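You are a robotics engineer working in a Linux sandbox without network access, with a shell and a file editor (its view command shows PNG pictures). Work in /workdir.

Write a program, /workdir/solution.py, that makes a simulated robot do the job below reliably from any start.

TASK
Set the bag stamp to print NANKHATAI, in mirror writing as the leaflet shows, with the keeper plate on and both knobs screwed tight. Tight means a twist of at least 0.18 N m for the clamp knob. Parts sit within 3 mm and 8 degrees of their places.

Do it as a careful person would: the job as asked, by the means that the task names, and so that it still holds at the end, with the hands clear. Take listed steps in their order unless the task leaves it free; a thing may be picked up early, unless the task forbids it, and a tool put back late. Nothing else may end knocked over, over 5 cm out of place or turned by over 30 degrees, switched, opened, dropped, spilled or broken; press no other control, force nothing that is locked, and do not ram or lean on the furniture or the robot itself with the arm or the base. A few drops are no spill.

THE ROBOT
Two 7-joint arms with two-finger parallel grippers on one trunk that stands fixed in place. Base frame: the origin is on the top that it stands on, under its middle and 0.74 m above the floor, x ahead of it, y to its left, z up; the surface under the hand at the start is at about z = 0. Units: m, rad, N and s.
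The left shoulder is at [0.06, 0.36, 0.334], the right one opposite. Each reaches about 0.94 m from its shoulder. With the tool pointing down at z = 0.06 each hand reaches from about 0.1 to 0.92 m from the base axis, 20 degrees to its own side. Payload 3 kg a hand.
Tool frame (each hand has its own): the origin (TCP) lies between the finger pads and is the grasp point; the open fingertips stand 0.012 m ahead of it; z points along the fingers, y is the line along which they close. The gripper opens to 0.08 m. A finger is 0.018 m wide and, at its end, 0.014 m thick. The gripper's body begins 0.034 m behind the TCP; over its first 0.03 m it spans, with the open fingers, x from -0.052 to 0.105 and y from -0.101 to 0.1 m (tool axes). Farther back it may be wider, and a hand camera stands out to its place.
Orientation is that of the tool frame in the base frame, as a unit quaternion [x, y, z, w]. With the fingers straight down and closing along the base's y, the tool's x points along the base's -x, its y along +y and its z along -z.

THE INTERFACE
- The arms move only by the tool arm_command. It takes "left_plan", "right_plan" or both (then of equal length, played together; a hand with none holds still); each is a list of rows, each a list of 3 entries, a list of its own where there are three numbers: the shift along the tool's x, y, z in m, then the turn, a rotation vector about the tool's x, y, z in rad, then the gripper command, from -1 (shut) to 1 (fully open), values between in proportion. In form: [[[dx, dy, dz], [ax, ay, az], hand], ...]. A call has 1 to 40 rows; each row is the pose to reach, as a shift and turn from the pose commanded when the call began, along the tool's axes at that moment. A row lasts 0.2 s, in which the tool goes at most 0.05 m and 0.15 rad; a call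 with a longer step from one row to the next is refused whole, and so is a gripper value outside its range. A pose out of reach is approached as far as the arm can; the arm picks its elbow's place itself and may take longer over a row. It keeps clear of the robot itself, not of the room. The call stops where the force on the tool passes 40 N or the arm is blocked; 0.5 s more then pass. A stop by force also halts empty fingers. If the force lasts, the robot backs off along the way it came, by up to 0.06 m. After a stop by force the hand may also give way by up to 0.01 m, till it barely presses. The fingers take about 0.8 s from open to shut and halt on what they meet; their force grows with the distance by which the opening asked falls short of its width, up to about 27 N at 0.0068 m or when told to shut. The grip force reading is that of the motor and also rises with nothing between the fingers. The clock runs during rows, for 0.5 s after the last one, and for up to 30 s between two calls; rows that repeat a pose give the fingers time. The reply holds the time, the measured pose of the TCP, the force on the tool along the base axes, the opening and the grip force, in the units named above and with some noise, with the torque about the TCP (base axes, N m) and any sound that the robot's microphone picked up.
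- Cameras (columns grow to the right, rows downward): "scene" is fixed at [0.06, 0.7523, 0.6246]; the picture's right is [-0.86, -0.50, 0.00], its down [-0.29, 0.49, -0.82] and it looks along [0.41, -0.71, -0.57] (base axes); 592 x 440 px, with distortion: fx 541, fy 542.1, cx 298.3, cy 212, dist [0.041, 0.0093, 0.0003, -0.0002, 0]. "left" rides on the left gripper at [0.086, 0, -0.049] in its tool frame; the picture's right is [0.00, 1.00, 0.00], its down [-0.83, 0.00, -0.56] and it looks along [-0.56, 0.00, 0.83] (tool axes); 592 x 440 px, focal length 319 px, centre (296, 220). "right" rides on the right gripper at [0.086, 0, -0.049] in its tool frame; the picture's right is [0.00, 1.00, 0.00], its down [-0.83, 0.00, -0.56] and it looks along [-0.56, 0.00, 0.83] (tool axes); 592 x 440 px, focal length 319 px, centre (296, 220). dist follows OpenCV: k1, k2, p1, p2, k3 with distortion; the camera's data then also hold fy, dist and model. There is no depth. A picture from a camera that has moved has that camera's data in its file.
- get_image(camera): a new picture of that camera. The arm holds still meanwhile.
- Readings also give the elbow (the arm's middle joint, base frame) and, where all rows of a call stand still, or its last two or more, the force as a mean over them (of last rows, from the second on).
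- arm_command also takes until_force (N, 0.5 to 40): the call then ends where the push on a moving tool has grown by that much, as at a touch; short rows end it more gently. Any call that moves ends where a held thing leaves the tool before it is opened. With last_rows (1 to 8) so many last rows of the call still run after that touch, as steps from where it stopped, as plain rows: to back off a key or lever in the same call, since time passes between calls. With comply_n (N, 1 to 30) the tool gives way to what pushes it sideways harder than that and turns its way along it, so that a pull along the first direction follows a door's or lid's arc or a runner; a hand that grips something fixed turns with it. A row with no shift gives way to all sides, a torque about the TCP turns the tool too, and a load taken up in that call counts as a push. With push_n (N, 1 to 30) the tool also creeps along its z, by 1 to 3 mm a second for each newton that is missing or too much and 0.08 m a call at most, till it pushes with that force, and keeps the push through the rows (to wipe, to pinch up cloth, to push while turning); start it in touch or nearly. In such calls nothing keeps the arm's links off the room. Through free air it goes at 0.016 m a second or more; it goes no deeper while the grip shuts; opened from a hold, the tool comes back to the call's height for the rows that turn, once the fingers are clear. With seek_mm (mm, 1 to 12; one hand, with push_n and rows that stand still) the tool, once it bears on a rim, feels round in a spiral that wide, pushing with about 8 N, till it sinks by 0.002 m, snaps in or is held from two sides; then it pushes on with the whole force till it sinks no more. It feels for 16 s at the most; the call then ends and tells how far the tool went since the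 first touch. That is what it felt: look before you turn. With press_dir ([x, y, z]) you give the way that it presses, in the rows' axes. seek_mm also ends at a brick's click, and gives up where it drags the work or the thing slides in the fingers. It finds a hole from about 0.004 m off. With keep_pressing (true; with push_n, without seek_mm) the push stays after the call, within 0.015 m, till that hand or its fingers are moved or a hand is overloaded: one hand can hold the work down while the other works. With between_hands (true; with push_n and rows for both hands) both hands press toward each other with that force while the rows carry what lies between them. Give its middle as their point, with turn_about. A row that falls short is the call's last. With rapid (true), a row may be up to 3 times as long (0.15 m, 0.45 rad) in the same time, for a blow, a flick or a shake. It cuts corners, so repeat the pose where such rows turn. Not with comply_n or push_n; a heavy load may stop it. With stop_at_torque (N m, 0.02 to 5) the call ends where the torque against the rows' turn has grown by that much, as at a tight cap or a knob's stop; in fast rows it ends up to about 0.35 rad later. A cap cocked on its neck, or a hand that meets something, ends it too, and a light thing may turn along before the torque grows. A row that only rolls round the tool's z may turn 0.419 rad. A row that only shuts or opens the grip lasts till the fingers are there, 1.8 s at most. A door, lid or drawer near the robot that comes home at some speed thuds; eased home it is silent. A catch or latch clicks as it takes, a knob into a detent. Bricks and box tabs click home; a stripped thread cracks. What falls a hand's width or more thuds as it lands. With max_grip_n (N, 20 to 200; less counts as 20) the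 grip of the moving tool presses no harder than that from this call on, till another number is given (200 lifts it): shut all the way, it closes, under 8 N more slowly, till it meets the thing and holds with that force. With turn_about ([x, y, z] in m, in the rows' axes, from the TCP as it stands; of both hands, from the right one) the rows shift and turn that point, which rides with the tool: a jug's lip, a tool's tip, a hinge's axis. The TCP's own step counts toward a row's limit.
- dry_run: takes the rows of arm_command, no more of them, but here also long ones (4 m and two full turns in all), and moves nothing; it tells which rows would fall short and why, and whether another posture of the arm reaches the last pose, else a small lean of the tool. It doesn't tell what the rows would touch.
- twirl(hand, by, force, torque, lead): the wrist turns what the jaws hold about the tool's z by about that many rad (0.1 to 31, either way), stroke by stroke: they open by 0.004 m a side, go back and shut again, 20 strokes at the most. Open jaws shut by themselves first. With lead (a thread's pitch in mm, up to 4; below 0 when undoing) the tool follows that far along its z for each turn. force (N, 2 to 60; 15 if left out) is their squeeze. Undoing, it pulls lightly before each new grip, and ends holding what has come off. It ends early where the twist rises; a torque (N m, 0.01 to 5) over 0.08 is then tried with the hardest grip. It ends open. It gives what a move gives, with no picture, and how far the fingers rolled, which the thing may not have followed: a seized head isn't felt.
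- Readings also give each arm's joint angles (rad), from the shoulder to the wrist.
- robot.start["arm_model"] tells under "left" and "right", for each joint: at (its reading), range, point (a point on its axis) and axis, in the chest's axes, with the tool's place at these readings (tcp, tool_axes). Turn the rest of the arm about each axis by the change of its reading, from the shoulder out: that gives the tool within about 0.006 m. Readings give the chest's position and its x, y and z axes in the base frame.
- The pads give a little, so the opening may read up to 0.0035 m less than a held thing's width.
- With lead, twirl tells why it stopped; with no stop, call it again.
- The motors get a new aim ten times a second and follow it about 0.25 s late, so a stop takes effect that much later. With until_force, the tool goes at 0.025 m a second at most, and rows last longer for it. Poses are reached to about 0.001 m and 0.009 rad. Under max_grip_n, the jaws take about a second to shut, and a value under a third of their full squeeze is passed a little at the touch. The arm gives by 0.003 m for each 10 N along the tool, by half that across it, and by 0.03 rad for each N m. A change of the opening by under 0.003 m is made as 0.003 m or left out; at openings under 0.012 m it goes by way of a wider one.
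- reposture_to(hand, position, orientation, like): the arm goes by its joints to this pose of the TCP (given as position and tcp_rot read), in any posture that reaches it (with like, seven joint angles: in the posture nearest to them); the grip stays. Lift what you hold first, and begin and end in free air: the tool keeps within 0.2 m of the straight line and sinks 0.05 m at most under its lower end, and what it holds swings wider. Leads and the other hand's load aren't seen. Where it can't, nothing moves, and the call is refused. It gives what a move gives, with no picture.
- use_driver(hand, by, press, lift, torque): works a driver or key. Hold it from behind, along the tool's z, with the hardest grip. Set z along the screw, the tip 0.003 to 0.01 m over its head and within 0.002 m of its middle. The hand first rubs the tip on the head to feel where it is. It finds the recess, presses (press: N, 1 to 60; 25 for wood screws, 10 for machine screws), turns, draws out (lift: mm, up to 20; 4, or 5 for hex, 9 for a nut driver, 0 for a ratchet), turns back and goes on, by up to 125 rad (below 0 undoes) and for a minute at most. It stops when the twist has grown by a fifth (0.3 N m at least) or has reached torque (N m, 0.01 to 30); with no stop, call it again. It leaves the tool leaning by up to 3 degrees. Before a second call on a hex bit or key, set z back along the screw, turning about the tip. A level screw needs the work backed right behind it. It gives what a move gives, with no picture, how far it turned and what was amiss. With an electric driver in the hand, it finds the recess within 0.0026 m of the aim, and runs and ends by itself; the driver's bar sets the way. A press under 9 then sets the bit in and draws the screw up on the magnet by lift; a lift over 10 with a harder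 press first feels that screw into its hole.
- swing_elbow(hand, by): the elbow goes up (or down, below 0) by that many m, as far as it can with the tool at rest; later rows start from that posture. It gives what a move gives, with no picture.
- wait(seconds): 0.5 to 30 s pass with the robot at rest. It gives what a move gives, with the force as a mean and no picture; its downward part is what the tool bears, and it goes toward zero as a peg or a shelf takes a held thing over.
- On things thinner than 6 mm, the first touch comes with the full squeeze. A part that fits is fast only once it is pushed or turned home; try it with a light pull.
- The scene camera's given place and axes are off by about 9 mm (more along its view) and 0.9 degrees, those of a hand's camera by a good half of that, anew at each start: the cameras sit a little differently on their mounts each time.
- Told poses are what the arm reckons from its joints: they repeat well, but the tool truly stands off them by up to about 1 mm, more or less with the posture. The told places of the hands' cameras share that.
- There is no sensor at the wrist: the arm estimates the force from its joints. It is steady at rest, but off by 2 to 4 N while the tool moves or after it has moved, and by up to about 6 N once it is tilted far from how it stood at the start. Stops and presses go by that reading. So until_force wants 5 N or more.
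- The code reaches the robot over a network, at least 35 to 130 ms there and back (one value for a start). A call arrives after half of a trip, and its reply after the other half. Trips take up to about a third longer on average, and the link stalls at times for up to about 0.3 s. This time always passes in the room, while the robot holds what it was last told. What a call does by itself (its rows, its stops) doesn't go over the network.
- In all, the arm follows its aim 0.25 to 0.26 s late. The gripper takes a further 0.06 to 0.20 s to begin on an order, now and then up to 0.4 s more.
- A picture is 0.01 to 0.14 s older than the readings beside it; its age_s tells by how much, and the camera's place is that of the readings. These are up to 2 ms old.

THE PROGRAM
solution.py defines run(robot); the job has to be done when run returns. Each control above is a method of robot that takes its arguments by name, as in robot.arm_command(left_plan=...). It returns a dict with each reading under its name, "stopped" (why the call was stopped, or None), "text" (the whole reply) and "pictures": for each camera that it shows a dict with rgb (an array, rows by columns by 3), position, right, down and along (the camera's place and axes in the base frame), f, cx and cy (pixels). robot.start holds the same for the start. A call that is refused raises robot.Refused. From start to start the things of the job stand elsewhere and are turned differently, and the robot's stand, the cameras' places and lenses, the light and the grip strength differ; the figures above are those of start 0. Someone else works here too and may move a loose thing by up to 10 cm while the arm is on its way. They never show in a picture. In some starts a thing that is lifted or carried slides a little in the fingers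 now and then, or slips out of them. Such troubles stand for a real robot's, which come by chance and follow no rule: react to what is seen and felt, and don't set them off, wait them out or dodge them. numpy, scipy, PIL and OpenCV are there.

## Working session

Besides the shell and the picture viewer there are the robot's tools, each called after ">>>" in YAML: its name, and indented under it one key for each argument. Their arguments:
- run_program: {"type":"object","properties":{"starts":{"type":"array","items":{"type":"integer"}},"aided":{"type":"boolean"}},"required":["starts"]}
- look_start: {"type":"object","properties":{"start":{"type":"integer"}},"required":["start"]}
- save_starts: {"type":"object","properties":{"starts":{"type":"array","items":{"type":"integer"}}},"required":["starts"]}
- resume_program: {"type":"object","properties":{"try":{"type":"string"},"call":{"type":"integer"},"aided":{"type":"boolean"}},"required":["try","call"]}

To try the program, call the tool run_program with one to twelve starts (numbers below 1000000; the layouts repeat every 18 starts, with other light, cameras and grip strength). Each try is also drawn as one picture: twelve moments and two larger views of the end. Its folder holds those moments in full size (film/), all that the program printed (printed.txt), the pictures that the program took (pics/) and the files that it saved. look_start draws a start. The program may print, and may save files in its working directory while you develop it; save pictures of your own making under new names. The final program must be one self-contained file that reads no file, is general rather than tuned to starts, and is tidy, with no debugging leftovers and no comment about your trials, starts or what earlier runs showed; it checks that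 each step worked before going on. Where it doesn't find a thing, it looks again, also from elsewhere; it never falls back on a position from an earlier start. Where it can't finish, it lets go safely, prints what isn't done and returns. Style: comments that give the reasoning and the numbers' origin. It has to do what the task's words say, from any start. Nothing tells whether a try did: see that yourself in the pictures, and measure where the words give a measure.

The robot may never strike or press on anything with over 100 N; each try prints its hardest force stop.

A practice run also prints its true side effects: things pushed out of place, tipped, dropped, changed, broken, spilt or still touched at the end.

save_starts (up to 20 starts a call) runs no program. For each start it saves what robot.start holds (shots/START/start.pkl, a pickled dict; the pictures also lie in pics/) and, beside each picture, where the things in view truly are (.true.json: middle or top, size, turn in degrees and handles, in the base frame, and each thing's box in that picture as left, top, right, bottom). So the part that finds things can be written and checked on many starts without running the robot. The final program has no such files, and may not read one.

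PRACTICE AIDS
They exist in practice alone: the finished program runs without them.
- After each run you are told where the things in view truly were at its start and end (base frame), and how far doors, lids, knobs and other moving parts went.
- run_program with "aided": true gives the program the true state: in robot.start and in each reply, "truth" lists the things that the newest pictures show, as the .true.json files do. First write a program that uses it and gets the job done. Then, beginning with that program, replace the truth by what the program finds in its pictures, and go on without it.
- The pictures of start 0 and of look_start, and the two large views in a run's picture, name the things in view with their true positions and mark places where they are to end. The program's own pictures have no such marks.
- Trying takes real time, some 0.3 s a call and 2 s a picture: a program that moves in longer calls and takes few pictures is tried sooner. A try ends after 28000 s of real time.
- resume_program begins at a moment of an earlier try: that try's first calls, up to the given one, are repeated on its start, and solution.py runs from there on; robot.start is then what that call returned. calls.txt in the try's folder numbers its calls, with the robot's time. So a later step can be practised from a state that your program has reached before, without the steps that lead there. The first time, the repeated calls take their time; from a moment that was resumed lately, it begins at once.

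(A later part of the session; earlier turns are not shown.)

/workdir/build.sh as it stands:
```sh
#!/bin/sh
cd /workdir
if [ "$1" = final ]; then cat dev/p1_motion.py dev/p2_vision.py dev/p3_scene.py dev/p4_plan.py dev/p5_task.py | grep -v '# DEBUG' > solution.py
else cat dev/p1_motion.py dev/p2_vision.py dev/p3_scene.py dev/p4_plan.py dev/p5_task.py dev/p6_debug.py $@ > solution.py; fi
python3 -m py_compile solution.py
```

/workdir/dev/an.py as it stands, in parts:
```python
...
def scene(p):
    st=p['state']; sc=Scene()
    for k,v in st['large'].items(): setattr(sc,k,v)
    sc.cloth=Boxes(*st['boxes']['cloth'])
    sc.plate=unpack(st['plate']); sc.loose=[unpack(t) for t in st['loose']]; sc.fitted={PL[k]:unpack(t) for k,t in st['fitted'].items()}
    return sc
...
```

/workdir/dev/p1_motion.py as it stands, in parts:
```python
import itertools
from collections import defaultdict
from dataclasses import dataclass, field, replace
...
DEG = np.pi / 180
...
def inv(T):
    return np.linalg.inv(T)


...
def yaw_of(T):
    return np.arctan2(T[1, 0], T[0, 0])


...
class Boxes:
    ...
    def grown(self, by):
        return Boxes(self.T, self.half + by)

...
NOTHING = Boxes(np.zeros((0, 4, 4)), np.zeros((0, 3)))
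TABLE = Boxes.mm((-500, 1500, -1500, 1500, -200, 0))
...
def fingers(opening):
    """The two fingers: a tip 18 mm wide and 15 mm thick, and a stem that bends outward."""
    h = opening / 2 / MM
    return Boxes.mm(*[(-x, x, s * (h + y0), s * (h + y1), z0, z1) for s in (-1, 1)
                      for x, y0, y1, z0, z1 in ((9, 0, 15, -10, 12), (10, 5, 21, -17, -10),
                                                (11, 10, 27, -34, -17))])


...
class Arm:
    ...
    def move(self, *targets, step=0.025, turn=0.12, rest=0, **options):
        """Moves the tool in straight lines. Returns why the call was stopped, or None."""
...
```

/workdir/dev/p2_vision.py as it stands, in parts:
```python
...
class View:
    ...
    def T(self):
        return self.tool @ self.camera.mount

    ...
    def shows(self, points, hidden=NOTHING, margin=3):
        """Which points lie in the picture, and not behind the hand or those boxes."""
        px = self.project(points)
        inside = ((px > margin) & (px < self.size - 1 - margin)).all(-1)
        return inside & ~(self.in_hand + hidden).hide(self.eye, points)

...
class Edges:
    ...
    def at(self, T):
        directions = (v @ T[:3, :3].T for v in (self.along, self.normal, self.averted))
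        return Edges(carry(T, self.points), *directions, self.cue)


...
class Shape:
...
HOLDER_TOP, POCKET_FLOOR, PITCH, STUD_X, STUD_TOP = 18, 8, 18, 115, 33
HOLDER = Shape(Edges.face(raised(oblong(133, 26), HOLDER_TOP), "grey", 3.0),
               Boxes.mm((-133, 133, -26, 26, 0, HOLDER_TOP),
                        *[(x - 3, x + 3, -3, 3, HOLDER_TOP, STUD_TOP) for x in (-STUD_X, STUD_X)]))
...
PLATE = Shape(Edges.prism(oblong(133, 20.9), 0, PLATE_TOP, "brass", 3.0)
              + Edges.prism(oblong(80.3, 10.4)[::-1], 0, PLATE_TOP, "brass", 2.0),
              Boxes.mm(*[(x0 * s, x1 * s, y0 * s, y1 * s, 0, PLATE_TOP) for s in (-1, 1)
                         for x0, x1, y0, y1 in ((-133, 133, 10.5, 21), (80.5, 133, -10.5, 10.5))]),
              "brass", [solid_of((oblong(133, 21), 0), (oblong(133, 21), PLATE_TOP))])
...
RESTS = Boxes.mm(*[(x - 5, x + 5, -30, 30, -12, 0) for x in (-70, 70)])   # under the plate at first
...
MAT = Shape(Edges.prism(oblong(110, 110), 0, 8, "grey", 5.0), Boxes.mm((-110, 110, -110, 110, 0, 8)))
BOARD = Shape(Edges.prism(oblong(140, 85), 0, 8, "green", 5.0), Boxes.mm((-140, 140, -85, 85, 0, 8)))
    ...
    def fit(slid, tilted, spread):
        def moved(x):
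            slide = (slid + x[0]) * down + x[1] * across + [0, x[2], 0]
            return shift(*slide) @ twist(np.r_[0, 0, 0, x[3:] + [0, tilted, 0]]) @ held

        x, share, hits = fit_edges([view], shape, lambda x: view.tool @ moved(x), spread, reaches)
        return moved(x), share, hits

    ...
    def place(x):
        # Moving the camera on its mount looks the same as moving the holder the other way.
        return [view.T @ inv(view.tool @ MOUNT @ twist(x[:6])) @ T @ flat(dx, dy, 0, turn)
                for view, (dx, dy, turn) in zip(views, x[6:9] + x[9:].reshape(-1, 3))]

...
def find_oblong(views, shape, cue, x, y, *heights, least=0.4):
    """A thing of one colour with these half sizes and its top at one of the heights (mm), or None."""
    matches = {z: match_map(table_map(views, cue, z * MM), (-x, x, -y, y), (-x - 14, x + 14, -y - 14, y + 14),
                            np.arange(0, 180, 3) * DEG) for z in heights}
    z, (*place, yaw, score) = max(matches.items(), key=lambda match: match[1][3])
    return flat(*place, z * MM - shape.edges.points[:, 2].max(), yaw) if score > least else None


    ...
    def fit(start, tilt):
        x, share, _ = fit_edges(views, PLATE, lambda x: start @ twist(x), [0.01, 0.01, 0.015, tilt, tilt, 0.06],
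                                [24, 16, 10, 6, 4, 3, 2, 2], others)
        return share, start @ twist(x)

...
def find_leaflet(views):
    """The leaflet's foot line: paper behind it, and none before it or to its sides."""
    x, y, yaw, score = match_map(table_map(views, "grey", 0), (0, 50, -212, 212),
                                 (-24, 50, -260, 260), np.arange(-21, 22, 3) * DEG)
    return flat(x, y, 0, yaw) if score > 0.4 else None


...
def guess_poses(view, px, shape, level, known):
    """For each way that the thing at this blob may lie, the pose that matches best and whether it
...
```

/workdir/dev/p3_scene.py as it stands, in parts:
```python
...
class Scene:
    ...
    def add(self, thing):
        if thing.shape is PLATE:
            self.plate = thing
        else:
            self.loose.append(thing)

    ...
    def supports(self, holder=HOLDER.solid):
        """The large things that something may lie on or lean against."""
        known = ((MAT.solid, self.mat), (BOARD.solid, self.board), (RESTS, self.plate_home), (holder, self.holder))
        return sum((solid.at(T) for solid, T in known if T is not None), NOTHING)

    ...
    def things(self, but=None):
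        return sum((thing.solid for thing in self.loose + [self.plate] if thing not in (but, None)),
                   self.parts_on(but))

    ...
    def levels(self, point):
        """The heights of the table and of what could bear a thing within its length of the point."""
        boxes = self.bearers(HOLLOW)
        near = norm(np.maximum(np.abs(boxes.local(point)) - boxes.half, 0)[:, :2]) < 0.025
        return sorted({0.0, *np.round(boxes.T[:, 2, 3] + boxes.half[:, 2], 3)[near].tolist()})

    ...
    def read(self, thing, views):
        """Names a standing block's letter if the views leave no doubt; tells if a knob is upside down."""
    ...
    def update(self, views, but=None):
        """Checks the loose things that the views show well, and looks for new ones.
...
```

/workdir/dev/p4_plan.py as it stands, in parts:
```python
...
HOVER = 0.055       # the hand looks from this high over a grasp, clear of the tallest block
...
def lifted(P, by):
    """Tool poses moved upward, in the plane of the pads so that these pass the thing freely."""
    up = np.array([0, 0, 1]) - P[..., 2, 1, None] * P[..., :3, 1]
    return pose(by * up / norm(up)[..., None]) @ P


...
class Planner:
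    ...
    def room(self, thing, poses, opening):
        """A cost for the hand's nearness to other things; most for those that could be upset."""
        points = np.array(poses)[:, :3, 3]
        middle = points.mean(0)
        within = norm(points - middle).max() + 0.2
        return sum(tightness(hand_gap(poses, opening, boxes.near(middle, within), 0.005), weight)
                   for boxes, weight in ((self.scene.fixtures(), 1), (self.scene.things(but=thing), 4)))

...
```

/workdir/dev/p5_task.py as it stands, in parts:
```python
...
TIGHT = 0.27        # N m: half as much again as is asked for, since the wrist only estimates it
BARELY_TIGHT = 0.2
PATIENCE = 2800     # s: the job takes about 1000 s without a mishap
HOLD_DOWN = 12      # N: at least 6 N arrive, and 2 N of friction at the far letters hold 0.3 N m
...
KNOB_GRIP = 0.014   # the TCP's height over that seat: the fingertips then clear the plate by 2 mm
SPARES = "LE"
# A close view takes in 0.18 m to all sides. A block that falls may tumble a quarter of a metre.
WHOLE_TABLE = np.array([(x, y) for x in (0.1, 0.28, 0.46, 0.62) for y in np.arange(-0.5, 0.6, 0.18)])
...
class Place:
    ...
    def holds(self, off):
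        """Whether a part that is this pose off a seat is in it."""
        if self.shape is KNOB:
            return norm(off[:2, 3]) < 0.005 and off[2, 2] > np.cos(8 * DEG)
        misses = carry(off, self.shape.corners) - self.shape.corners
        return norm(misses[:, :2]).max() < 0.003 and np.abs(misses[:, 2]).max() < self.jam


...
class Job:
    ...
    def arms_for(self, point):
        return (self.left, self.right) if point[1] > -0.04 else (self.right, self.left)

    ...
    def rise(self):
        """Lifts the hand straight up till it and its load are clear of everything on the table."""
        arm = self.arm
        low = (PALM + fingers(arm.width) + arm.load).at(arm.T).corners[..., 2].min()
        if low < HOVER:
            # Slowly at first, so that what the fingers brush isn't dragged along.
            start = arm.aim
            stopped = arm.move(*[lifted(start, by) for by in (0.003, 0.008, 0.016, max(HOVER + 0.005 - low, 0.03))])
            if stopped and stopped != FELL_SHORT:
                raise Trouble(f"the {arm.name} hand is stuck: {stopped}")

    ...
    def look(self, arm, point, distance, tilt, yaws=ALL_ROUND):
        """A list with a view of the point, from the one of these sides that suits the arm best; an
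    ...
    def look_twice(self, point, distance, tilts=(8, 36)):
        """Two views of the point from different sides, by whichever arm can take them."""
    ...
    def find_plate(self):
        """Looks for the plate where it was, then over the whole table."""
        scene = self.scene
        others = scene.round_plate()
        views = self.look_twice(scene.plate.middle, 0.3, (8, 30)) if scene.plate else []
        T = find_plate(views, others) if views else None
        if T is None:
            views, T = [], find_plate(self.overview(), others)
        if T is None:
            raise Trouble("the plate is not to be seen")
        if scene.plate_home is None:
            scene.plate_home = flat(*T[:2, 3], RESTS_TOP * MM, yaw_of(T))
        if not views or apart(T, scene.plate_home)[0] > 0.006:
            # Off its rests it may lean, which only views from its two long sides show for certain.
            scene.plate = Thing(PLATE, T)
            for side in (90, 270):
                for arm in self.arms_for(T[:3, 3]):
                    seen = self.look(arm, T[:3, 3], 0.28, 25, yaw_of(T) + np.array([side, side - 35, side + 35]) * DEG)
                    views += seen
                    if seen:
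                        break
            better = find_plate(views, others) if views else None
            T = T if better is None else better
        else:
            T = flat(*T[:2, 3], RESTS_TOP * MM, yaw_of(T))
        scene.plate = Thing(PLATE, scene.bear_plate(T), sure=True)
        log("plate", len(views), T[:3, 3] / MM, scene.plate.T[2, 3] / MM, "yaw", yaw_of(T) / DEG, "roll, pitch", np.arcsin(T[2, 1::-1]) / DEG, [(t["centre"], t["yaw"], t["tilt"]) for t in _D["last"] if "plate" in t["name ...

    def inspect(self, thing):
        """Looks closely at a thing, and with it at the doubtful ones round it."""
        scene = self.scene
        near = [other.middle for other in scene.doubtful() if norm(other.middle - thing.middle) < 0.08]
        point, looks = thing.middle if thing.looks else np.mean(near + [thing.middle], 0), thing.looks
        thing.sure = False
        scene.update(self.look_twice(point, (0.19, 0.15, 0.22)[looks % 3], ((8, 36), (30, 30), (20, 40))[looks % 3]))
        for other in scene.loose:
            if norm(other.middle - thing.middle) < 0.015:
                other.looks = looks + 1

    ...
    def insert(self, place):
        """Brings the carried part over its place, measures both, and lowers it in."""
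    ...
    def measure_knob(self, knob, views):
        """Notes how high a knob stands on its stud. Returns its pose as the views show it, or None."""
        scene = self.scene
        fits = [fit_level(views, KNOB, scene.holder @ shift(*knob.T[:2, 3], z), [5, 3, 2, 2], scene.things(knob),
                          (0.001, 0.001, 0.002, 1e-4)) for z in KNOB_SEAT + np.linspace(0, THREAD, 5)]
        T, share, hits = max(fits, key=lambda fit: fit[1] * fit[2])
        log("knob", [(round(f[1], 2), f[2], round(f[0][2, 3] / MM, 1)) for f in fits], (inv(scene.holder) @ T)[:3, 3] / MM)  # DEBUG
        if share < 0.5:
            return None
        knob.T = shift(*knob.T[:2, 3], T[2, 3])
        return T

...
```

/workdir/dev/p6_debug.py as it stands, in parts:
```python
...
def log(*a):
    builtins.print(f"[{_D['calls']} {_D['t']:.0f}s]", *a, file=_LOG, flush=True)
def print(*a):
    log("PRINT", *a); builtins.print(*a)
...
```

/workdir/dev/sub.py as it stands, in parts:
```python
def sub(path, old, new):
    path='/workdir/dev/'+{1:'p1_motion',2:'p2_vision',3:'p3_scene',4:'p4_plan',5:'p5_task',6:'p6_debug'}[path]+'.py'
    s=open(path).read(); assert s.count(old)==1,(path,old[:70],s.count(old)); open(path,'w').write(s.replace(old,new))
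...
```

```bash
cd /workdir; cat dev/sub.py; ./build.sh final; wc solution.py; awk 'length > 116 {print FILENAME": "FNR": "length}' solution.py; python3 -m pyflakes solution.py 2>&1 | head; ls runs | tail -5; nproc; free -g
```

```text
def sub(path, old, new):
    path='/workdir/dev/'+{1:'p1_motion',2:'p2_vision',3:'p3_scene',4:'p4_plan',5:'p5_task',6:'p6_debug'}[path]+'.py'
    s=open(path).read(); assert s.count(old)==1,(path,old[:70],s.count(old)); open(path,'w').write(s.replace(old,new))
def cut(path, start, end, new):
    path='/workdir/dev/'+{1:'p1_motion',2:'p2_vision',3:'p3_scene',4:'p4_plan',5:'p5_task',6:'p6_debug'}[path]+'.py'
    s=open(path).read(); assert s.count(start)==1,(path,start,s.count(start)); a=s.index(start); b=s.index(end,a) if end else len(s); open(path,'w').write(s[:a]+new+s[b:])
  2589  16638 128895 solution.py
solution.py: 1309: 118
solution.py: 1452: 118
solution.py: 1907: 117
solution.py: 2078: 117
solution.py: 2089: 118
solution.py: 2159: 119
solution.py: 2175: 117
python3.13: No module named pyflakes
029_start82
029_start83
029_start85
029_start86
029_start88
2
               total        used        free      shared  buff/cache   available
Mem:               3           0           2           0           0           3
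Swap:              0           0           0
```

```bash
cd /workdir; cp -r dev/p[1-6]_*.py /tmp/ 2>/dev/null; mkdir -p dev/bak030; cp dev/p1_motion.py dev/p2_vision.py dev/p3_scene.py dev/p4_plan.py dev/p5_task.py dev/p6_debug.py dev/bak030/
python3 - <<'E'
import sys; sys.path.insert(0,'/workdir/dev')
from sub import *
sub(1,'import itertools\nfrom collections','''"""Sets the bag stamp to print NANKHATAI.

The hand cameras are calibrated on the stamp's holder, and then every part is found by fitting its
shape to pictures. Each letter block is read, stood up if it lies, and put into its pocket, from right
to left as the leaflet shows. The keeper plate goes over the letters and a knob on each stud; one hand
screws it tight while the other holds the stamp down. Before every grasp and every insertion the hand
looks again, since things may be moved and may slide in the fingers.

Lengths are in metres and angles in radians, unless a name or a comment says otherwise.
"""
import itertools
from collections''')
sub(5,'BARELY_TIGHT = 0.2\n','BARELY_TIGHT = 0.2  # N m: still over the 0.18 asked for, and within reach of a weak grip\n')
sub(5,'PATIENCE = 2800     # s: the job takes about 1000 s without a mishap','PATIENCE = 2800     # s: nearly three times what the job takes without a mishap')
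sub(5,'SPARES = "LE"\n','SPARES = "LE"       # the two blocks that the word has no use for\n')
E
./build.sh final; for n in $(awk 'length > 114 {print FNR}' solution.py); do sed -n ${n}p solution.py; done
python3 - <<'E'
import ast,re,collections
s=open('/workdir/solution.py').read()
t=ast.parse(s)
names=collections.Counter(re.findall(r'[A-Za-z_][A-Za-z_0-9]*',s))
defs=set()
for n in ast.walk(t):
    if isinstance(n,(ast.FunctionDef,ast.ClassDef)): defs.add(n.name)
    if isinstance(n,ast.Name) and isinstance(n.ctx,ast.Store): defs.add(n.id)
    if isinstance(n,ast.Attribute) and isinstance(n.ctx,ast.Store): defs.add(n.attr)
    if isinstance(n,(ast.Import,ast.ImportFrom)):
        for a in n.names: defs.add(a.asname or a.name)
print([d for d in defs if names[d]<2])
# unused locals
for f in ast.walk(t):
    if isinstance(f,ast.FunctionDef):
        st={n.id for n in ast.walk(f) if isinstance(n,ast.Name) and isinstance(n.ctx,ast.Store)}|{a.arg for a in f.args.args}
        ld={n.id for n in ast.walk(f) if isinstance(n,ast.Name) and isinstance(n.ctx,ast.Load)}
        u=st-ld-{'_','self'}
        if u: print(f.name,u)
E
grep -n "log(\|DEBUG\|dbg\|rejected\|\.checks" solution.py
```

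```text
            if thing and thing.sure and thing.shape is place.shape and place.holds(inv(self.holder @ seat) @ thing.T):
        known = ((MAT.solid, self.mat), (BOARD.solid, self.board), (RESTS, self.plate_home), (holder, self.holder))
        under, solid = TABLE + self.supports() + self.things(but=self.plate), PLATE.solid.grown([-0.002, -0.002, 0])
        guesses = [(view, T, leans) for rank, (T, leans) in enumerate(guess_poses(view, px, sought, levels[0], known))
        letters = sum((thing.solid.at(scene.holder) for thing in scene.fitted.values() if thing.is_block), NOTHING)
        costs = 30 * np.maximum(0.19 - away, 0) + sum(self.room(None, lifted(poses, by), 0) for by in (0.005, HOVER))
            stopped = arm.move(*[lifted(start, by) for by in (0.003, 0.008, 0.016, max(HOVER + 0.005 - low, 0.03))])
        sweep = ((self.left, 0.42), (self.left, 0.18), (self.right, -0.02), (self.right, -0.22), (self.right, -0.42))
            scene.holder, scene.leaflet = find_oblong(views, HOLDER, "grey", 133, 26, HOLDER_TOP), find_leaflet(views)
                    seen = self.look(arm, T[:3, 3], 0.28, 25, yaw_of(T) + np.array([side, side - 35, side + 35]) * DEG)
        scene.update(self.look_twice(point, (0.19, 0.15, 0.22)[looks % 3], ((8, 36), (30, 30), (20, 40))[looks % 3]))
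['__str__']
measure_knob {'hits'}
591:        r, g, b = np.log(blur(self.rgb, 0.6)).transpose(2, 0, 1)
1172:    light = np.log(sample(view.rgb, view.project(middle + (arcs + [0, 0, KNOB_TOP / 2]) * MM))).mean((1, 2))
```

```bash
cd /workdir; python3 - <<'E'
import sys; sys.path.insert(0,'/workdir/dev')
from sub import *
sub(5,'T, share, hits = max(fits, key=lambda fit: fit[1] * fit[2])\n        log("knob"','T, share, _ = max(fits, key=lambda fit: fit[1] * fit[2])\n        log("knob"')
sub(3,'''            if thing and thing.sure and thing.shape is place.shape and place.holds(inv(self.holder @ seat) @ thing.T):
''','''            if (thing and thing.sure and thing.shape is place.shape
                    and place.holds(inv(self.holder @ seat) @ thing.T)):
''')
sub(3,'''        known = ((MAT.solid, self.mat), (BOARD.solid, self.board), (RESTS, self.plate_home), (holder, self.holder))
''','''        known = ((MAT.solid, self.mat), (BOARD.solid, self.board), (RESTS, self.plate_home),
                 (holder, self.holder))
''')
sub(3,'''        under, solid = TABLE + self.supports() + self.things(but=self.plate), PLATE.solid.grown([-0.002, -0.002, 0])
''','''        under = TABLE + self.supports() + self.things(but=self.plate)
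        solid = PLATE.solid.grown([-0.002, -0.002, 0])
''')
sub(3,'''        guesses = [(view, T, leans) for rank, (T, leans) in enumerate(guess_poses(view, px, sought, levels[0], known))
                   if rank < 5 or not leans]
''','''        ranked = enumerate(guess_poses(view, px, sought, levels[0], known))
        guesses = [(view, T, leans) for rank, (T, leans) in ranked if rank < 5 or not leans]
''')
sub(4,'''        letters = sum((thing.solid.at(scene.holder) for thing in scene.fitted.values() if thing.is_block), NOTHING)
''','''        letters = sum((thing.solid for thing in scene.fitted.values() if thing.is_block), NOTHING).at(scene.holder)
''') if False else None
sub(4,'''        costs = 30 * np.maximum(0.19 - away, 0) + sum(self.room(None, lifted(poses, by), 0) for by in (0.005, HOVER))
''','''        costs = (30 * np.maximum(0.19 - away, 0)
                 + sum(self.room(None, lifted(poses, by), 0) for by in (0.005, HOVER)))
''')
sub(5,'''            start = arm.aim
            stopped = arm.move(*[lifted(start, by) for by in (0.003, 0.008, 0.016, max(HOVER + 0.005 - low, 0.03))])
''','''            heights = (0.003, 0.008, 0.016, max(HOVER + 0.005 - low, 0.03))
            stopped = arm.move(*[lifted(arm.aim, by) for by in heights])
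''')
sub(5,'''        sweep = ((self.left, 0.42), (self.left, 0.18), (self.right, -0.02), (self.right, -0.22), (self.right, -0.42))
''','''        sweep = [(self.left, y) for y in (0.42, 0.18)] + [(self.right, y) for y in (-0.02, -0.22, -0.42)]
''')
sub(5,'''            scene.holder, scene.leaflet = find_oblong(views, HOLDER, "grey", 133, 26, HOLDER_TOP), find_leaflet(views)
''','''            scene.holder = find_oblong(views, HOLDER, "grey", 133, 26, HOLDER_TOP)
            scene.leaflet = find_leaflet(views)
''')
sub(5,'''            for side in (90, 270):
                for arm in self.arms_for(T[:3, 3]):
                    seen = self.look(arm, T[:3, 3], 0.28, 25, yaw_of(T) + np.array([side, side - 35, side + 35]) * DEG)
''','''            for side in (90, 270):
                yaws = yaw_of(T) + np.array([side, side - 35, side + 35]) * DEG
                for arm in self.arms_for(T[:3, 3]):
                    seen = self.look(arm, T[:3, 3], 0.28, 25, yaws)
''')
sub(5,'''        thing.sure = False
        scene.update(self.look_twice(point, (0.19, 0.15, 0.22)[looks % 3], ((8, 36), (30, 30), (20, 40))[looks % 3]))
''','''        distance, tilts = ((0.19, (8, 36)), (0.15, (30, 30)), (0.22, (20, 40)))[looks % 3]
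        thing.sure = False
        scene.update(self.look_twice(point, distance, tilts))
''')
E
./build.sh
```

```text
(no output)
```

>>> run_program:
  starts: [90,91,92,93,94,95,96,97,98,99,100,101]

```text
start 90: the program ran to its end; ended at 1183 s after 737 calls; force stops 1, the hardest at 40 N; side effects: none; picture: runs/030_start90/film.png
truly, at the start (base frame, m): stamp holder middle [0.305, -0.105, 0.017], turned 152.0 degrees; letter n block middle [0.2, 0.206, 0.007], turned 52.0 degrees; letter a block middle [0.485, 0.327, 0.011], turned -71.0 degrees; letter n block middle [0.267, 0.271, 0.024], turned -124.0 degrees; letter k block middle [0.22, 0.095, 0.016], turned -93.0 degrees; letter h block middle [0.261, 0.117, 0.024], turned -32.0 degrees; letter a block middle [0.322, 0.355, 0.011], turned -164.0 degrees; letter t block middle [0.264, 0.311, 0.024], turned 10.0 degrees; letter a block middle [0.393, 0.064, 0.011], turned -173.0 degrees; letter i block middle [0.229, 0.291, 0.024], turned 174.0 degrees; keeper plate middle [0.363, -0.321, 0.022], turned -11.0 degrees; clamp knob middle [0.302, -0.248, 0.014], turned -153.0 degrees; clamp knob middle [0.275, -0.372, 0.014], turned -4.0 degrees; stamp leaflet middle [0.63, -0.111, 0.133], turned -89.0 degrees; letter l block middle [0.406, 0.236, 0.024], turned -91.0 degrees; letter board middle [0.336, 0.212, 0.004], turned -91.0 degrees
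truly, at the end (base frame, m): stamp holder middle [0.308, -0.107, 0.017], turned 151.0 degrees; letter n block middle [0.339, -0.124, 0.024], turned -28.0 degrees; letter a block middle [0.355, -0.133, 0.024], turned -29.0 degrees; letter n block middle [0.371, -0.142, 0.024], turned -29.0 degrees; letter k block middle [0.324, -0.116, 0.024], turned -28.0 degrees; letter h block middle [0.308, -0.107, 0.024], turned -29.0 degrees; letter a block middle [0.26, -0.081, 0.024], turned -29.0 degrees; letter t block middle [0.276, -0.09, 0.024], turned -29.0 degrees; letter a block middle [0.292, -0.099, 0.024], turned -29.0 degrees; letter i block middle [0.245, -0.073, 0.024], turned 151.0 degrees; keeper plate middle [0.308, -0.107, 0.02], turned -29.0 degrees; clamp knob middle [0.409, -0.162, 0.028], turned 19.0 degrees; clamp knob middle [0.207, -0.052, 0.028], turned 26.0 degrees; red towel middle [0.47, -0.584, 0.021], its own corners [[0.528, -0.678, 0.004], [0.454, -0.61, 0.001], [0.38, -0.579, 0.005], [0.516, -0.52, 0.007]], 20% lying open
the knob isn't where it was
The stamp is set to print NANKHATAI.

start 91: the program ran to its end; ended at 922 s after 598 calls; force stops 0; side effects: none; picture: runs/030_start91/film.png
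truly, at the start (base frame, m): stamp holder middle [0.345, 0.048, 0.017], turned -13.0 degrees; letter n block middle [0.403, 0.441, 0.007], turned 142.0 degrees; letter a block middle [0.352, 0.248, 0.024], turned -52.0 degrees; letter n block middle [0.338, 0.349, 0.024], turned -180.0 degrees; letter k block middle [0.303, 0.243, 0.024], turned 99.0 degrees; letter h block middle [0.443, 0.368, 0.024], turned -101.0 degrees; letter a block middle [0.252, 0.336, 0.024], turned -142.0 degrees; letter t block middle [0.352, 0.207, 0.024], turned 104.0 degrees; letter a block middle [0.349, 0.295, 0.024], turned 61.0 degrees; letter i block middle [0.33, 0.396, 0.024], turned -149.0 degrees; keeper plate middle [0.363, -0.229, 0.022], turned -3.0 degrees; clamp knob middle [0.379, -0.17, 0.014], turned 44.0 degrees; stamp leaflet middle [0.625, 0.011, 0.133], turned -91.0 degrees; letter l block middle [0.405, 0.335, 0.024], turned -90.0 degrees; letter board middle [0.335, 0.31, 0.004], turned -90.0 degrees; letter e block middle [0.265, 0.285, 0.024], turned -90.0 degrees
truly, at the end (base frame, m): stamp holder middle [0.342, 0.05, 0.017], turned -14.0 degrees; letter n block middle [0.377, 0.042, 0.024], turned -14.0 degrees; letter k block middle [0.36, 0.046, 0.024], turned -14.0 degrees; letter h block middle [0.342, 0.05, 0.024], turned 166.0 degrees; letter a block middle [0.29, 0.063, 0.024], turned -13.0 degrees; letter t block middle [0.307, 0.059, 0.024], turned -14.0 degrees; letter a block middle [0.325, 0.055, 0.024], turned -14.0 degrees; letter i block middle [0.272, 0.067, 0.024], turned -14.0 degrees; keeper plate middle [0.342, 0.051, 0.02], turned -14.0 degrees; clamp knob middle [0.231, 0.078, 0.028], turned -86.0 degrees; red towel middle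 [0.47, -0.484, 0.021], its own corners [[0.528, -0.578, 0.004], [0.454, -0.511, 0.001], [0.38, -0.479, 0.005], [0.515, -0.42, 0.007]], 20% lying open
The stamp is set to print NANKHATAI.

start 92: the program ran to its end; ended at 1043 s after 683 calls; force stops 0; side effects: none; picture: runs/030_start92/film.png
truly, at the start (base frame, m): stamp holder middle [0.3, 0.006, 0.017], turned -19.0 degrees; letter n block middle [0.354, 0.293, 0.024], turned 94.0 degrees; letter a block middle [0.33, 0.365, 0.024], turned 121.0 degrees; letter n block middle [0.369, 0.455, 0.024], turned 36.0 degrees; letter k block middle [0.275, 0.435, 0.024], turned -107.0 degrees; letter h block middle [0.34, 0.331, 0.024], turned 115.0 degrees; letter a block middle [0.377, 0.248, 0.016], turned -23.0 degrees; letter t block middle [0.418, 0.465, 0.024], turned 130.0 degrees; letter a block middle [0.19, 0.453, 0.007], turned -13.0 degrees; letter i block middle [0.418, 0.349, 0.024], turned 111.0 degrees; keeper plate middle [0.355, -0.165, 0.022], turned 0.0 degrees; clamp knob middle [0.387, -0.104, 0.014], turned 142.0 degrees; stamp leaflet middle [0.616, 0.08, 0.133], turned -88.0 degrees; letter l block middle [0.403, 0.416, 0.024], turned -83.0 degrees; letter board middle [0.337, 0.382, 0.004], turned -83.0 degrees; letter e block middle [0.27, 0.348, 0.024], turned -83.0 degrees
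truly, at the end (base frame, m): stamp holder middle [0.297, 0.004, 0.017], turned -21.0 degrees; letter n block middle [0.331, -0.009, 0.024], turned -21.0 degrees; letter a block middle [0.281, 0.01, 0.024], turned -21.0 degrees; letter n block middle [0.365, -0.022, 0.024], turned -21.0 degrees; letter k block middle [0.314, -0.003, 0.024], turned -21.0 degrees; letter h block middle [0.297, 0.003, 0.024], turned 159.0 degrees; letter a block middle [0.348, -0.016, 0.024], turned -20.0 degrees; letter t block middle [0.264, 0.016, 0.024], turned -21.0 degrees; letter a block middle [0.247, 0.022, 0.024], turned -21.0 degrees; letter i block middle [0.23, 0.029, 0.024], turned 159.0 degrees; keeper plate middle [0.297, 0.003, 0.02], turned -21.0 degrees; clamp knob middle [0.19, 0.044, 0.028], turned -54.0 degrees; clamp knob middle [0.405, -0.037, 0.028], turned 69.0 degrees; letter l block middle [0.403, 0.416, 0.024], turned -83.0 degrees; red towel middle [0.47, -0.434, 0.021], its own corners [[0.528, -0.528, 0.004], [0.454, -0.46, 0.001], [0.38, -0.429, 0.005], [0.516, -0.37, 0.007]], 20% lying open; letter board middle [0.337, 0.382, 0.004], turned -83.0 degrees
knob 1 is stuck short of the plate
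The stamp is set to print NANKHATAI.

start 93: the program ran to its end; ended at 1266 s after 806 calls; force stops 0; side effects: none; picture: runs/030_start93/film.png
truly, at the start (base frame, m): stamp holder middle [0.303, -0.138, 0.017], turned 8.0 degrees; letter n block middle [0.285, 0.264, 0.024], turned 13.0 degrees; letter a block middle [0.417, 0.3, 0.024], turned 173.0 degrees; letter n block middle [0.243, 0.269, 0.024], turned 131.0 degrees; letter k block middle [0.483, 0.269, 0.011], turned 79.0 degrees; letter h block middle [0.325, 0.131, 0.024], turned -121.0 degrees; letter a block middle [0.382, 0.159, 0.024], turned -48.0 degrees; letter t block middle [0.279, 0.071, 0.007], turned -141.0 degrees; letter a block middle [0.404, 0.08, 0.007], turned 68.0 degrees; letter i block middle [0.463, 0.239, 0.007], turned -170.0 degrees; keeper plate middle [0.353, -0.297, 0.022], turned 1.0 degrees; clamp knob middle [0.31, -0.351, 0.014], turned -156.0 degrees; stamp leaflet middle [0.622, -0.03, 0.133], turned -92.0 degrees; keeper board middle [0.353, -0.317, 0.01], turned -89.0 degrees; letter l block middle [0.405, 0.235, 0.024], turned -90.0 degrees; letter board middle [0.335, 0.21, 0.004], turned -90.0 degrees
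truly, at the end (base frame, m): stamp holder middle [0.301, -0.137, 0.017], turned 7.0 degrees; letter n block middle [0.23, -0.146, 0.024], turned -173.0 degrees; letter a block middle [0.354, -0.131, 0.024], turned -173.0 degrees; letter n block middle [0.265, -0.142, 0.024], turned -173.0 degrees; letter k block middle [0.283, -0.14, 0.024], turned -173.0 degrees; letter h block middle [0.301, -0.137, 0.024], turned 7.0 degrees; letter a block middle [0.247, -0.144, 0.024], turned -173.0 degrees; letter t block middle [0.337, -0.133, 0.024], turned -173.0 degrees; letter a block middle [0.319, -0.135, 0.024], turned -173.0 degrees; letter i block middle [0.373, -0.129, 0.024], turned 7.0 degrees; keeper plate middle [0.3, -0.137, 0.02], turned 7.0 degrees; clamp knob middle [0.415, -0.123, 0.028], turned 45.0 degrees; clamp knob middle [0.187, -0.152, 0.028], turned -132.0 degrees; red towel middle [0.47, -0.584, 0.021], its own corners [[0.528, -0.678, 0.004], [0.454, -0.61, 0.001], [0.38, -0.579, 0.005], [0.516, -0.52, 0.007]], 20% lying open
the left arm stopped: it fell short
The stamp is set to print NANKHATAI.

start 94: the program ran to its end; ended at 1520 s after 972 calls; force stops 0; side effects: none; picture: runs/030_start94/film.png
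truly, at the start (base frame, m): stamp holder middle [0.309, 0.056, 0.017], turned -158.0 degrees; letter n block middle [0.31, 0.327, 0.024], turned -47.0 degrees; letter a block middle [0.366, 0.354, 0.024], turned -55.0 degrees; letter n block middle [0.386, 0.461, 0.011], turned 162.0 degrees; letter k block middle [0.325, 0.368, 0.024], turned 120.0 degrees; letter h block middle [0.26, 0.181, 0.007], turned -118.0 degrees; letter a block middle [0.226, 0.345, 0.024], turned 35.0 degrees; letter t block middle [0.324, 0.461, 0.011], turned 177.0 degrees; letter a block middle [0.332, 0.155, 0.007], turned 20.0 degrees; letter i block middle [0.313, 0.242, 0.024], turned 28.0 degrees; keeper plate middle [0.343, -0.204, 0.022], turned 1.0 degrees; clamp knob middle [0.293, -0.147, 0.014], turned 135.0 degrees; stamp leaflet middle [0.609, -0.042, 0.133], turned -90.0 degrees; letter l block middle [0.405, 0.335, 0.024], turned -90.0 degrees; letter board middle [0.335, 0.31, 0.004], turned -90.0 degrees; letter e block middle [0.265, 0.285, 0.024], turned -90.0 degrees
truly, at the end (base frame, m): stamp holder middle [0.314, 0.06, 0.017], turned -160.0 degrees; letter n block middle [0.246, 0.034, 0.024], turned 20.0 degrees; letter a block middle [0.264, 0.041, 0.024], turned -160.0 degrees; letter n block middle [0.28, 0.047, 0.024], turned 20.0 degrees; letter k block middle [0.297, 0.054, 0.024], turned -160.0 degrees; letter h block middle [0.314, 0.06, 0.024], turned 20.0 degrees; letter a block middle [0.331, 0.066, 0.024], turned -160.0 degrees; letter t block middle [0.348, 0.073, 0.024], turned -160.0 degrees; letter a block middle [0.365, 0.079, 0.024], turned -159.0 degrees; letter i block middle [0.381, 0.085, 0.024], turned -160.0 degrees; keeper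 plate middle [0.314, 0.06, 0.02], turned 20.0 degrees; clamp knob middle [0.206, 0.02, 0.028], turned 86.0 degrees; clamp knob middle [0.422, 0.1, 0.028], turned -131.0 degrees; red towel middle [0.47, -0.484, 0.021], its own corners [[0.528, -0.578, 0.004], [0.454, -0.511, 0.001], [0.38, -0.479, 0.005], [0.515, -0.42, 0.007]], 20% lying open; letter l block middle [0.405, 0.335, 0.024], turned -90.0 degrees
there is no room to take the block that way
nothing can be taken for letter 7 (T)
The stamp is set to print NANKHATAI.

start 95: the program ran to its end; ended at 999 s after 653 calls; force stops 0; side effects: none; picture: runs/030_start95/film.png
truly, at the start (base frame, m): stamp holder middle [0.309, 0.037, 0.017], turned 41.0 degrees; letter n block middle [0.298, 0.318, 0.024], turned 70.0 degrees; letter a block middle [0.321, 0.214, 0.024], turned 128.0 degrees; letter n block middle [0.381, 0.408, 0.024], turned 97.0 degrees; letter k block middle [0.417, 0.352, 0.007], turned 96.0 degrees; letter h block middle [0.332, 0.407, 0.024], turned 55.0 degrees; letter a block middle [0.186, 0.226, 0.024], turned -125.0 degrees; letter t block middle [0.237, 0.385, 0.024], turned -18.0 degrees; letter a block middle [0.38, 0.247, 0.024], turned -63.0 degrees; letter i block middle [0.382, 0.198, 0.024], turned -95.0 degrees; keeper plate middle [0.3, -0.2, 0.022], turned -3.0 degrees; clamp knob middle [0.339, -0.153, 0.014], turned -79.0 degrees; clamp knob middle [0.284, -0.347, 0.006], turned -114.0 degrees; stamp leaflet middle [0.568, 0.03, 0.133], turned -90.0 degrees; letter l block middle [0.351, 0.327, 0.024], turned -89.0 degrees; letter board middle [0.281, 0.302, 0.004], turned -89.0 degrees
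truly, at the end (base frame, m): stamp holder middle [0.31, 0.039, 0.017], turned 40.0 degrees; letter n block middle [0.282, 0.016, 0.024], turned -140.0 degrees; letter a block middle [0.323, 0.05, 0.024], turned -140.0 degrees; letter n block middle [0.254, -0.007, 0.024], turned 40.0 degrees; letter k block middle [0.295, 0.027, 0.024], turned -140.0 degrees; letter h block middle [0.309, 0.039, 0.024], turned -140.0 degrees; letter a block middle [0.351, 0.073, 0.024], turned -140.0 degrees; letter t block middle [0.337, 0.062, 0.024], turned -140.0 degrees; letter a block middle [0.268, 0.004, 0.024], turned -140.0 degrees; letter i block middle [0.365, 0.085, 0.024], turned 40.0 degrees; keeper plate middle [0.31, 0.038, 0.02], turned -140.0 degrees; clamp knob middle [0.221, -0.035, 0.028], turned 98.0 degrees; clamp knob middle [0.398, 0.112, 0.028], turned 32.0 degrees; red towel middle [0.42, -0.484, 0.021], its own corners [[0.478, -0.578, 0.004], [0.404, -0.511, 0.001], [0.33, -0.479, 0.005], [0.466, -0.42, 0.007]], 20% lying open; letter l block middle [0.351, 0.327, 0.024], turned -89.0 degrees
the left arm was stopped on its way: stopped (left hand): the held thing left the tool; the commanded pose is now the measured one
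the block was lost on the way
The stamp is set to print NANKHATAI.

start 96: the program ran to its end; ended at 1388 s after 859 calls; force stops 0; side effects: none; picture: runs/030_start96/film.png
truly, at the start (base frame, m): stamp holder middle [0.306, 0.035, 0.017], turned -9.0 degrees; letter n block middle [0.232, 0.412, 0.024], turned 160.0 degrees; letter a block middle [0.183, 0.366, 0.007], turned 150.0 degrees; letter n block middle [0.194, 0.315, 0.007], turned -154.0 degrees; letter k block middle [0.271, 0.386, 0.024], turned -48.0 degrees; letter h block middle [0.484, 0.351, 0.007], turned -129.0 degrees; letter a block middle [0.325, 0.214, 0.024], turned 9.0 degrees; letter t block middle [0.188, 0.223, 0.011], turned -90.0 degrees; letter a block middle [0.326, 0.388, 0.024], turned -136.0 degrees; letter i block middle [0.471, 0.246, 0.007], turned -77.0 degrees; keeper plate middle [0.349, -0.244, 0.022], turned 3.0 degrees; clamp knob middle [0.262, -0.19, 0.014], turned -58.0 degrees; clamp knob middle [0.307, -0.312, 0.014], turned -34.0 degrees; stamp leaflet middle [0.622, -0.069, 0.133], turned -92.0 degrees; letter l block middle [0.405, 0.335, 0.024], turned -90.0 degrees; letter board middle [0.335, 0.31, 0.004], turned -90.0 degrees
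truly, at the end (base frame, m): stamp holder middle [0.311, 0.034, 0.017], turned -10.0 degrees; letter n block middle [0.381, 0.022, 0.024], turned 170.0 degrees; letter a block middle [0.258, 0.043, 0.024], turned -10.0 degrees; letter n block middle [0.347, 0.028, 0.024], turned 170.0 degrees; letter k block middle [0.329, 0.031, 0.024], turned -10.0 degrees; letter h block middle [0.311, 0.034, 0.024], turned -10.0 degrees; letter a block middle [0.364, 0.025, 0.024], turned -10.0 degrees; letter t block middle [0.276, 0.04, 0.024], turned -10.0 degrees; letter a block middle [0.293, 0.037, 0.024], turned -10.0 degrees; letter i block middle [0.24, 0.046, 0.024], turned 170.0 degrees; keeper plate middle [0.311, 0.034, 0.02], turned 170.0 degrees; clamp knob middle [0.197, 0.053, 0.028], turned 123.0 degrees; clamp knob middle [0.424, 0.015, 0.028], turned 180.0 degrees; red towel middle [0.47, -0.484, 0.021], its own corners [[0.528, -0.578, 0.004], [0.454, -0.51, 0.001], [0.38, -0.479, 0.005], [0.516, -0.42, 0.007]], 20% lying open; letter l block middle [0.405, 0.335, 0.024], turned -90.0 degrees
the left arm refuses reposture_to: it found no way there; nothing moved
the left arm refuses reposture_to: it found no way there; nothing moved
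the left arm refuses reposture_to: it found no way there; nothing moved
The stamp is set to print NANKHATAI.

start 97: the program ran to its end; ended at 981 s after 619 calls; force stops 0; side effects: none; picture: runs/030_start97/film.png
truly, at the start (base frame, m): stamp holder middle [0.367, -0.084, 0.017], turned 59.0 degrees; letter n block middle [0.251, 0.092, 0.024], turned -39.0 degrees; letter a block middle [0.323, 0.133, 0.024], turned 112.0 degrees; letter n block middle [0.474, 0.149, 0.007], turned 161.0 degrees; letter k block middle [0.35, 0.328, 0.016], turned -85.0 degrees; letter h block middle [0.352, 0.22, 0.024], turned 90.0 degrees; letter a block middle [0.341, 0.185, 0.024], turned 130.0 degrees; letter t block middle [0.421, 0.102, 0.024], turned 173.0 degrees; letter a block middle [0.22, 0.259, 0.016], turned -152.0 degrees; letter i block middle [0.453, 0.25, 0.024], turned -177.0 degrees; keeper plate middle [0.345, -0.313, 0.022], turned 6.0 degrees; clamp knob middle [0.379, -0.257, 0.014], turned 113.0 degrees; stamp leaflet middle [0.613, 0.052, 0.133], turned -85.0 degrees; letter l block middle [0.412, 0.215, 0.024], turned -93.0 degrees; letter board middle [0.341, 0.194, 0.004], turned -93.0 degrees; keeper board middle [0.347, -0.333, 0.01], turned -84.0 degrees
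truly, at the end (base frame, m): stamp holder middle [0.367, -0.087, 0.017], turned 59.0 degrees; letter n block middle [0.329, -0.148, 0.024], turned -121.0 degrees; letter a block middle [0.339, -0.133, 0.024], turned -121.0 degrees; letter n block middle [0.348, -0.118, 0.024], turned -121.0 degrees; letter k block middle [0.358, -0.102, 0.024], turned -121.0 degrees; letter h block middle [0.367, -0.087, 0.024], turned 58.0 degrees; letter a block middle [0.376, -0.072, 0.024], turned -121.0 degrees; letter t block middle [0.385, -0.056, 0.024], turned -122.0 degrees; letter a block middle [0.395, -0.041, 0.024], turned -122.0 degrees; letter i block middle [0.404, -0.025, 0.024], turned 59.0 degrees; keeper plate middle [0.367, -0.088, 0.02], turned -121.0 degrees; clamp knob middle [0.426, 0.011, 0.028], turned -16.0 degrees; clamp knob middle [0.307, -0.185, 0.028], turned -26.0 degrees; red towel middle [0.47, -0.584, 0.021], its own corners [[0.528, -0.678, 0.004], [0.454, -0.611, 0.001], [0.38, -0.579, 0.005], [0.515, -0.52, 0.007]], 20% lying open
The stamp is set to print NANKHATAI.

start 98: the program ran to its end; ended at 1109 s after 756 calls; force stops 0; side effects: none; picture: runs/030_start98/film.png
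truly, at the start (base frame, m): stamp holder middle [0.357, -0.198, 0.017], turned 165.0 degrees; letter n block middle [0.479, -0.014, 0.016], turned -50.0 degrees; letter a block middle [0.321, 0.07, 0.024], turned 18.0 degrees; letter n block middle [0.323, 0.139, 0.024], turned -131.0 degrees; letter k block middle [0.227, 0.069, 0.024], turned -138.0 degrees; letter h block middle [0.377, 0.044, 0.024], turned -113.0 degrees; letter a block middle [0.248, 0.184, 0.024], turned 179.0 degrees; letter t block middle [0.285, 0.014, 0.024], turned 129.0 degrees; letter a block middle [0.433, 0.243, 0.007], turned -21.0 degrees; letter i block middle [0.311, 0.249, 0.007], turned -54.0 degrees; keeper plate middle [0.355, -0.415, 0.022], turned 0.0 degrees; clamp knob middle [0.237, -0.525, 0.011], turned 34.0 degrees; clamp knob middle [0.335, -0.354, 0.014], turned 18.0 degrees; stamp leaflet middle [0.621, -0.175, 0.133], turned -90.0 degrees; letter l block middle [0.405, 0.135, 0.024], turned -90.0 degrees; letter board middle [0.335, 0.11, 0.004], turned -90.0 degrees
truly, at the end (base frame, m): stamp holder middle [0.359, -0.202, 0.017], turned 165.0 degrees; letter n block middle [0.394, -0.212, 0.024], turned -15.0 degrees; letter a block middle [0.411, -0.216, 0.024], turned -15.0 degrees; letter n block middle [0.428, -0.221, 0.024], turned 165.0 degrees; letter k block middle [0.376, -0.207, 0.024], turned -15.0 degrees; letter h block middle [0.359, -0.202, 0.024], turned 165.0 degrees; letter a block middle [0.341, -0.197, 0.024], turned -16.0 degrees; letter t block middle [0.324, -0.192, 0.024], turned -15.0 degrees; letter a block middle [0.307, -0.187, 0.024], turned -16.0 degrees; letter i block middle [0.289, -0.183, 0.024], turned -16.0 degrees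; keeper plate middle [0.359, -0.202, 0.02], turned -15.0 degrees; clamp knob middle [0.248, -0.171, 0.028], turned -85.0 degrees; clamp knob middle [0.469, -0.232, 0.028], turned -164.0 degrees; keeper board middle [0.355, -0.435, 0.01], turned -90.0 degrees
The stamp is set to print NANKHATAI.

start 99: the program ran to its end; ended at 1257 s after 878 calls; force stops 0; side effects: none; picture: runs/030_start99/film.png
truly, at the start (base frame, m): stamp holder middle [0.299, 0.061, 0.017], turned -173.0 degrees; letter n block middle [0.431, 0.379, 0.011], turned -88.0 degrees; letter a block middle [0.199, 0.173, 0.007], turned -165.0 degrees; letter n block middle [0.305, 0.333, 0.024], turned -35.0 degrees; letter k block middle [0.178, 0.268, 0.024], turned 2.0 degrees; letter h block middle [0.364, 0.448, 0.007], turned 143.0 degrees; letter a block middle [0.264, 0.225, 0.024], turned -79.0 degrees; letter t block middle [0.305, 0.273, 0.024], turned -143.0 degrees; letter a block middle [0.373, 0.273, 0.024], turned -73.0 degrees; letter i block middle [0.352, 0.201, 0.024], turned 94.0 degrees; keeper plate middle [0.305, -0.215, 0.022], turned 0.0 degrees; clamp knob middle [0.296, -0.154, 0.014], turned -28.0 degrees; clamp knob middle [0.248, -0.326, 0.011], turned 80.0 degrees; stamp leaflet middle [0.551, 0.114, 0.133], turned -90.0 degrees; letter l block middle [0.355, 0.335, 0.024], turned -90.0 degrees; letter board middle [0.285, 0.31, 0.004], turned -90.0 degrees
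truly, at the end (base frame, m): stamp holder middle [0.295, 0.06, 0.017], turned -173.0 degrees; letter n block middle [0.259, 0.056, 0.024], turned -173.0 degrees; letter a block middle [0.313, 0.063, 0.024], turned -173.0 degrees; letter n block middle [0.224, 0.052, 0.024], turned -173.0 degrees; letter k block middle [0.277, 0.059, 0.024], turned -173.0 degrees; letter h block middle [0.295, 0.061, 0.024], turned -173.0 degrees; letter a block middle [0.349, 0.067, 0.024], turned -173.0 degrees; letter t block middle [0.331, 0.065, 0.024], turned -173.0 degrees; letter a block middle [0.242, 0.054, 0.024], turned -173.0 degrees; letter i block middle [0.367, 0.069, 0.024], turned 7.0 degrees; keeper plate middle [0.295, 0.06, 0.02], turned -173.0 degrees; clamp knob middle [0.181, 0.047, 0.028], turned 86.0 degrees; clamp knob middle [0.409, 0.074, 0.028], turned -43.0 degrees; red towel middle [0.42, -0.484, 0.021], its own corners [[0.478, -0.578, 0.004], [0.404, -0.511, 0.001], [0.33, -0.479, 0.005], [0.465, -0.42, 0.007]], 20% lying open; letter l block middle [0.355, 0.335, 0.024], turned -90.0 degrees
the right arm finds no way to [ 0.26 -0.33  0.08]
The stamp is set to print NANKHATAI.

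start 100: the program ran to its end; ended at 1281 s after 815 calls; force stops 0; side effects: none; picture: runs/030_start100/film.png
truly, at the start (base frame, m): stamp holder middle [0.335, -0.054, 0.017], turned 166.0 degrees; letter n block middle [0.347, 0.165, 0.024], turned 10.0 degrees; letter a block middle [0.304, 0.064, 0.007], turned 102.0 degrees; letter n block middle [0.459, 0.082, 0.007], turned 90.0 degrees; letter k block middle [0.326, 0.285, 0.024], turned -169.0 degrees; letter h block middle [0.203, 0.142, 0.011], turned -95.0 degrees; letter a block middle [0.43, 0.274, 0.024], turned -113.0 degrees; letter t block middle [0.399, 0.122, 0.024], turned -57.0 degrees; letter a block middle [0.228, 0.305, 0.024], turned -62.0 degrees; letter i block middle [0.215, 0.253, 0.016], turned 16.0 degrees; keeper plate middle [0.368, -0.289, 0.022], turned 0.0 degrees; clamp knob middle [0.235, -0.382, 0.014], turned -13.0 degrees; clamp knob middle [0.37, -0.348, 0.014], turned 174.0 degrees; stamp leaflet middle [0.625, -0.075, 0.133], turned -90.0 degrees; letter l block middle [0.408, 0.238, 0.024], turned -88.0 degrees; letter board middle [0.339, 0.211, 0.004], turned -88.0 degrees
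truly, at the end (base frame, m): stamp holder middle [0.334, -0.056, 0.017], turned 166.0 degrees; letter n block middle [0.404, -0.073, 0.024], turned -14.0 degrees; letter a block middle [0.317, -0.051, 0.024], turned -14.0 degrees; letter n block middle [0.369, -0.064, 0.024], turned -14.0 degrees; letter k block middle [0.352, -0.06, 0.024], turned -14.0 degrees; letter h block middle [0.334, -0.056, 0.024], turned -14.0 degrees; letter a block middle [0.387, -0.069, 0.024], turned -14.0 degrees; letter t block middle [0.3, -0.047, 0.024], turned -14.0 degrees; letter a block middle [0.282, -0.042, 0.024], turned -15.0 degrees; letter i block middle [0.265, -0.038, 0.024], turned 166.0 degrees; keeper plate middle [0.334, -0.056, 0.02], turned -14.0 degrees; clamp knob middle [0.223, -0.028, 0.028], turned 93.0 degrees; clamp knob middle [0.446, -0.084, 0.028], turned -172.0 degrees; red towel middle [0.47, -0.584, 0.021], its own corners [[0.528, -0.678, 0.004], [0.454, -0.611, 0.001], [0.38, -0.579, 0.005], [0.515, -0.52, 0.007]], 20% lying open
the left arm finds no way to [0.19 0.14 0.07]
the left arm finds no way to [0.19 0.14 0.07]
the left arm finds no way to [0.2  0.14 0.08]
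the block isn't where it was
the knob isn't where it was
The stamp is set to print NANKHATAI.

start 101: the program ran to its end; ended at 1082 s after 688 calls; force stops 0; side effects: none; picture: runs/030_start101/film.png
truly, at the start (base frame, m): stamp holder middle [0.319, 0.099, 0.017], turned -52.0 degrees; letter n block middle [0.201, 0.354, 0.007], turned -179.0 degrees; letter a block middle [0.443, 0.455, 0.024], turned 77.0 degrees; letter n block middle [0.361, 0.327, 0.024], turned 30.0 degrees; letter k block middle [0.366, 0.284, 0.024], turned -162.0 degrees; letter h block middle [0.245, 0.509, 0.011], turned 6.0 degrees; letter a block middle [0.371, 0.395, 0.024], turned -166.0 degrees; letter t block middle [0.443, 0.397, 0.024], turned 100.0 degrees; letter a block middle [0.326, 0.281, 0.024], turned -89.0 degrees; letter i block middle [0.397, 0.495, 0.007], turned -101.0 degrees; keeper plate middle [0.355, -0.165, 0.022], turned 0.0 degrees; clamp knob middle [0.346, -0.292, 0.006], turned -5.0 degrees; clamp knob middle [0.336, -0.113, 0.014], turned -101.0 degrees; stamp leaflet middle [0.621, 0.048, 0.133], turned -89.0 degrees; letter l block middle [0.405, 0.385, 0.024], turned -90.0 degrees; letter board middle [0.335, 0.36, 0.004], turned -90.0 degrees
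truly, at the end (base frame, m): stamp holder middle [0.32, 0.1, 0.017], turned -52.0 degrees; letter n block middle [0.342, 0.072, 0.024], turned -52.0 degrees; letter a block middle [0.353, 0.057, 0.024], turned -52.0 degrees; letter n block middle [0.364, 0.043, 0.024], turned -52.0 degrees; letter k block middle [0.331, 0.086, 0.024], turned -52.0 degrees; letter h block middle [0.32, 0.1, 0.024], turned -52.0 degrees; letter a block middle [0.309, 0.114, 0.024], turned -52.0 degrees; letter t block middle [0.298, 0.128, 0.024], turned -52.0 degrees; letter a block middle [0.287, 0.142, 0.024], turned -52.0 degrees; letter i block middle [0.276, 0.157, 0.024], turned 128.0 degrees; keeper plate middle [0.319, 0.099, 0.02], turned -52.0 degrees; clamp knob middle [0.249, 0.19, 0.028], turned 174.0 degrees; clamp knob middle [0.391, 0.009, 0.028], turned -129.0 degrees; letter l block middle [0.405, 0.385, 0.024], turned -90.0 degrees; red towel middle [0.47, -0.434, 0.021], its own corners [[0.528, -0.528, 0.004], [0.454, -0.46, 0.001], [0.38, -0.429, 0.005], [0.516, -0.37, 0.007]], 20% lying open; letter e block middle [0.265, 0.335, 0.024], turned -90.0 degrees
The stamp is set to print NANKHATAI.
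```

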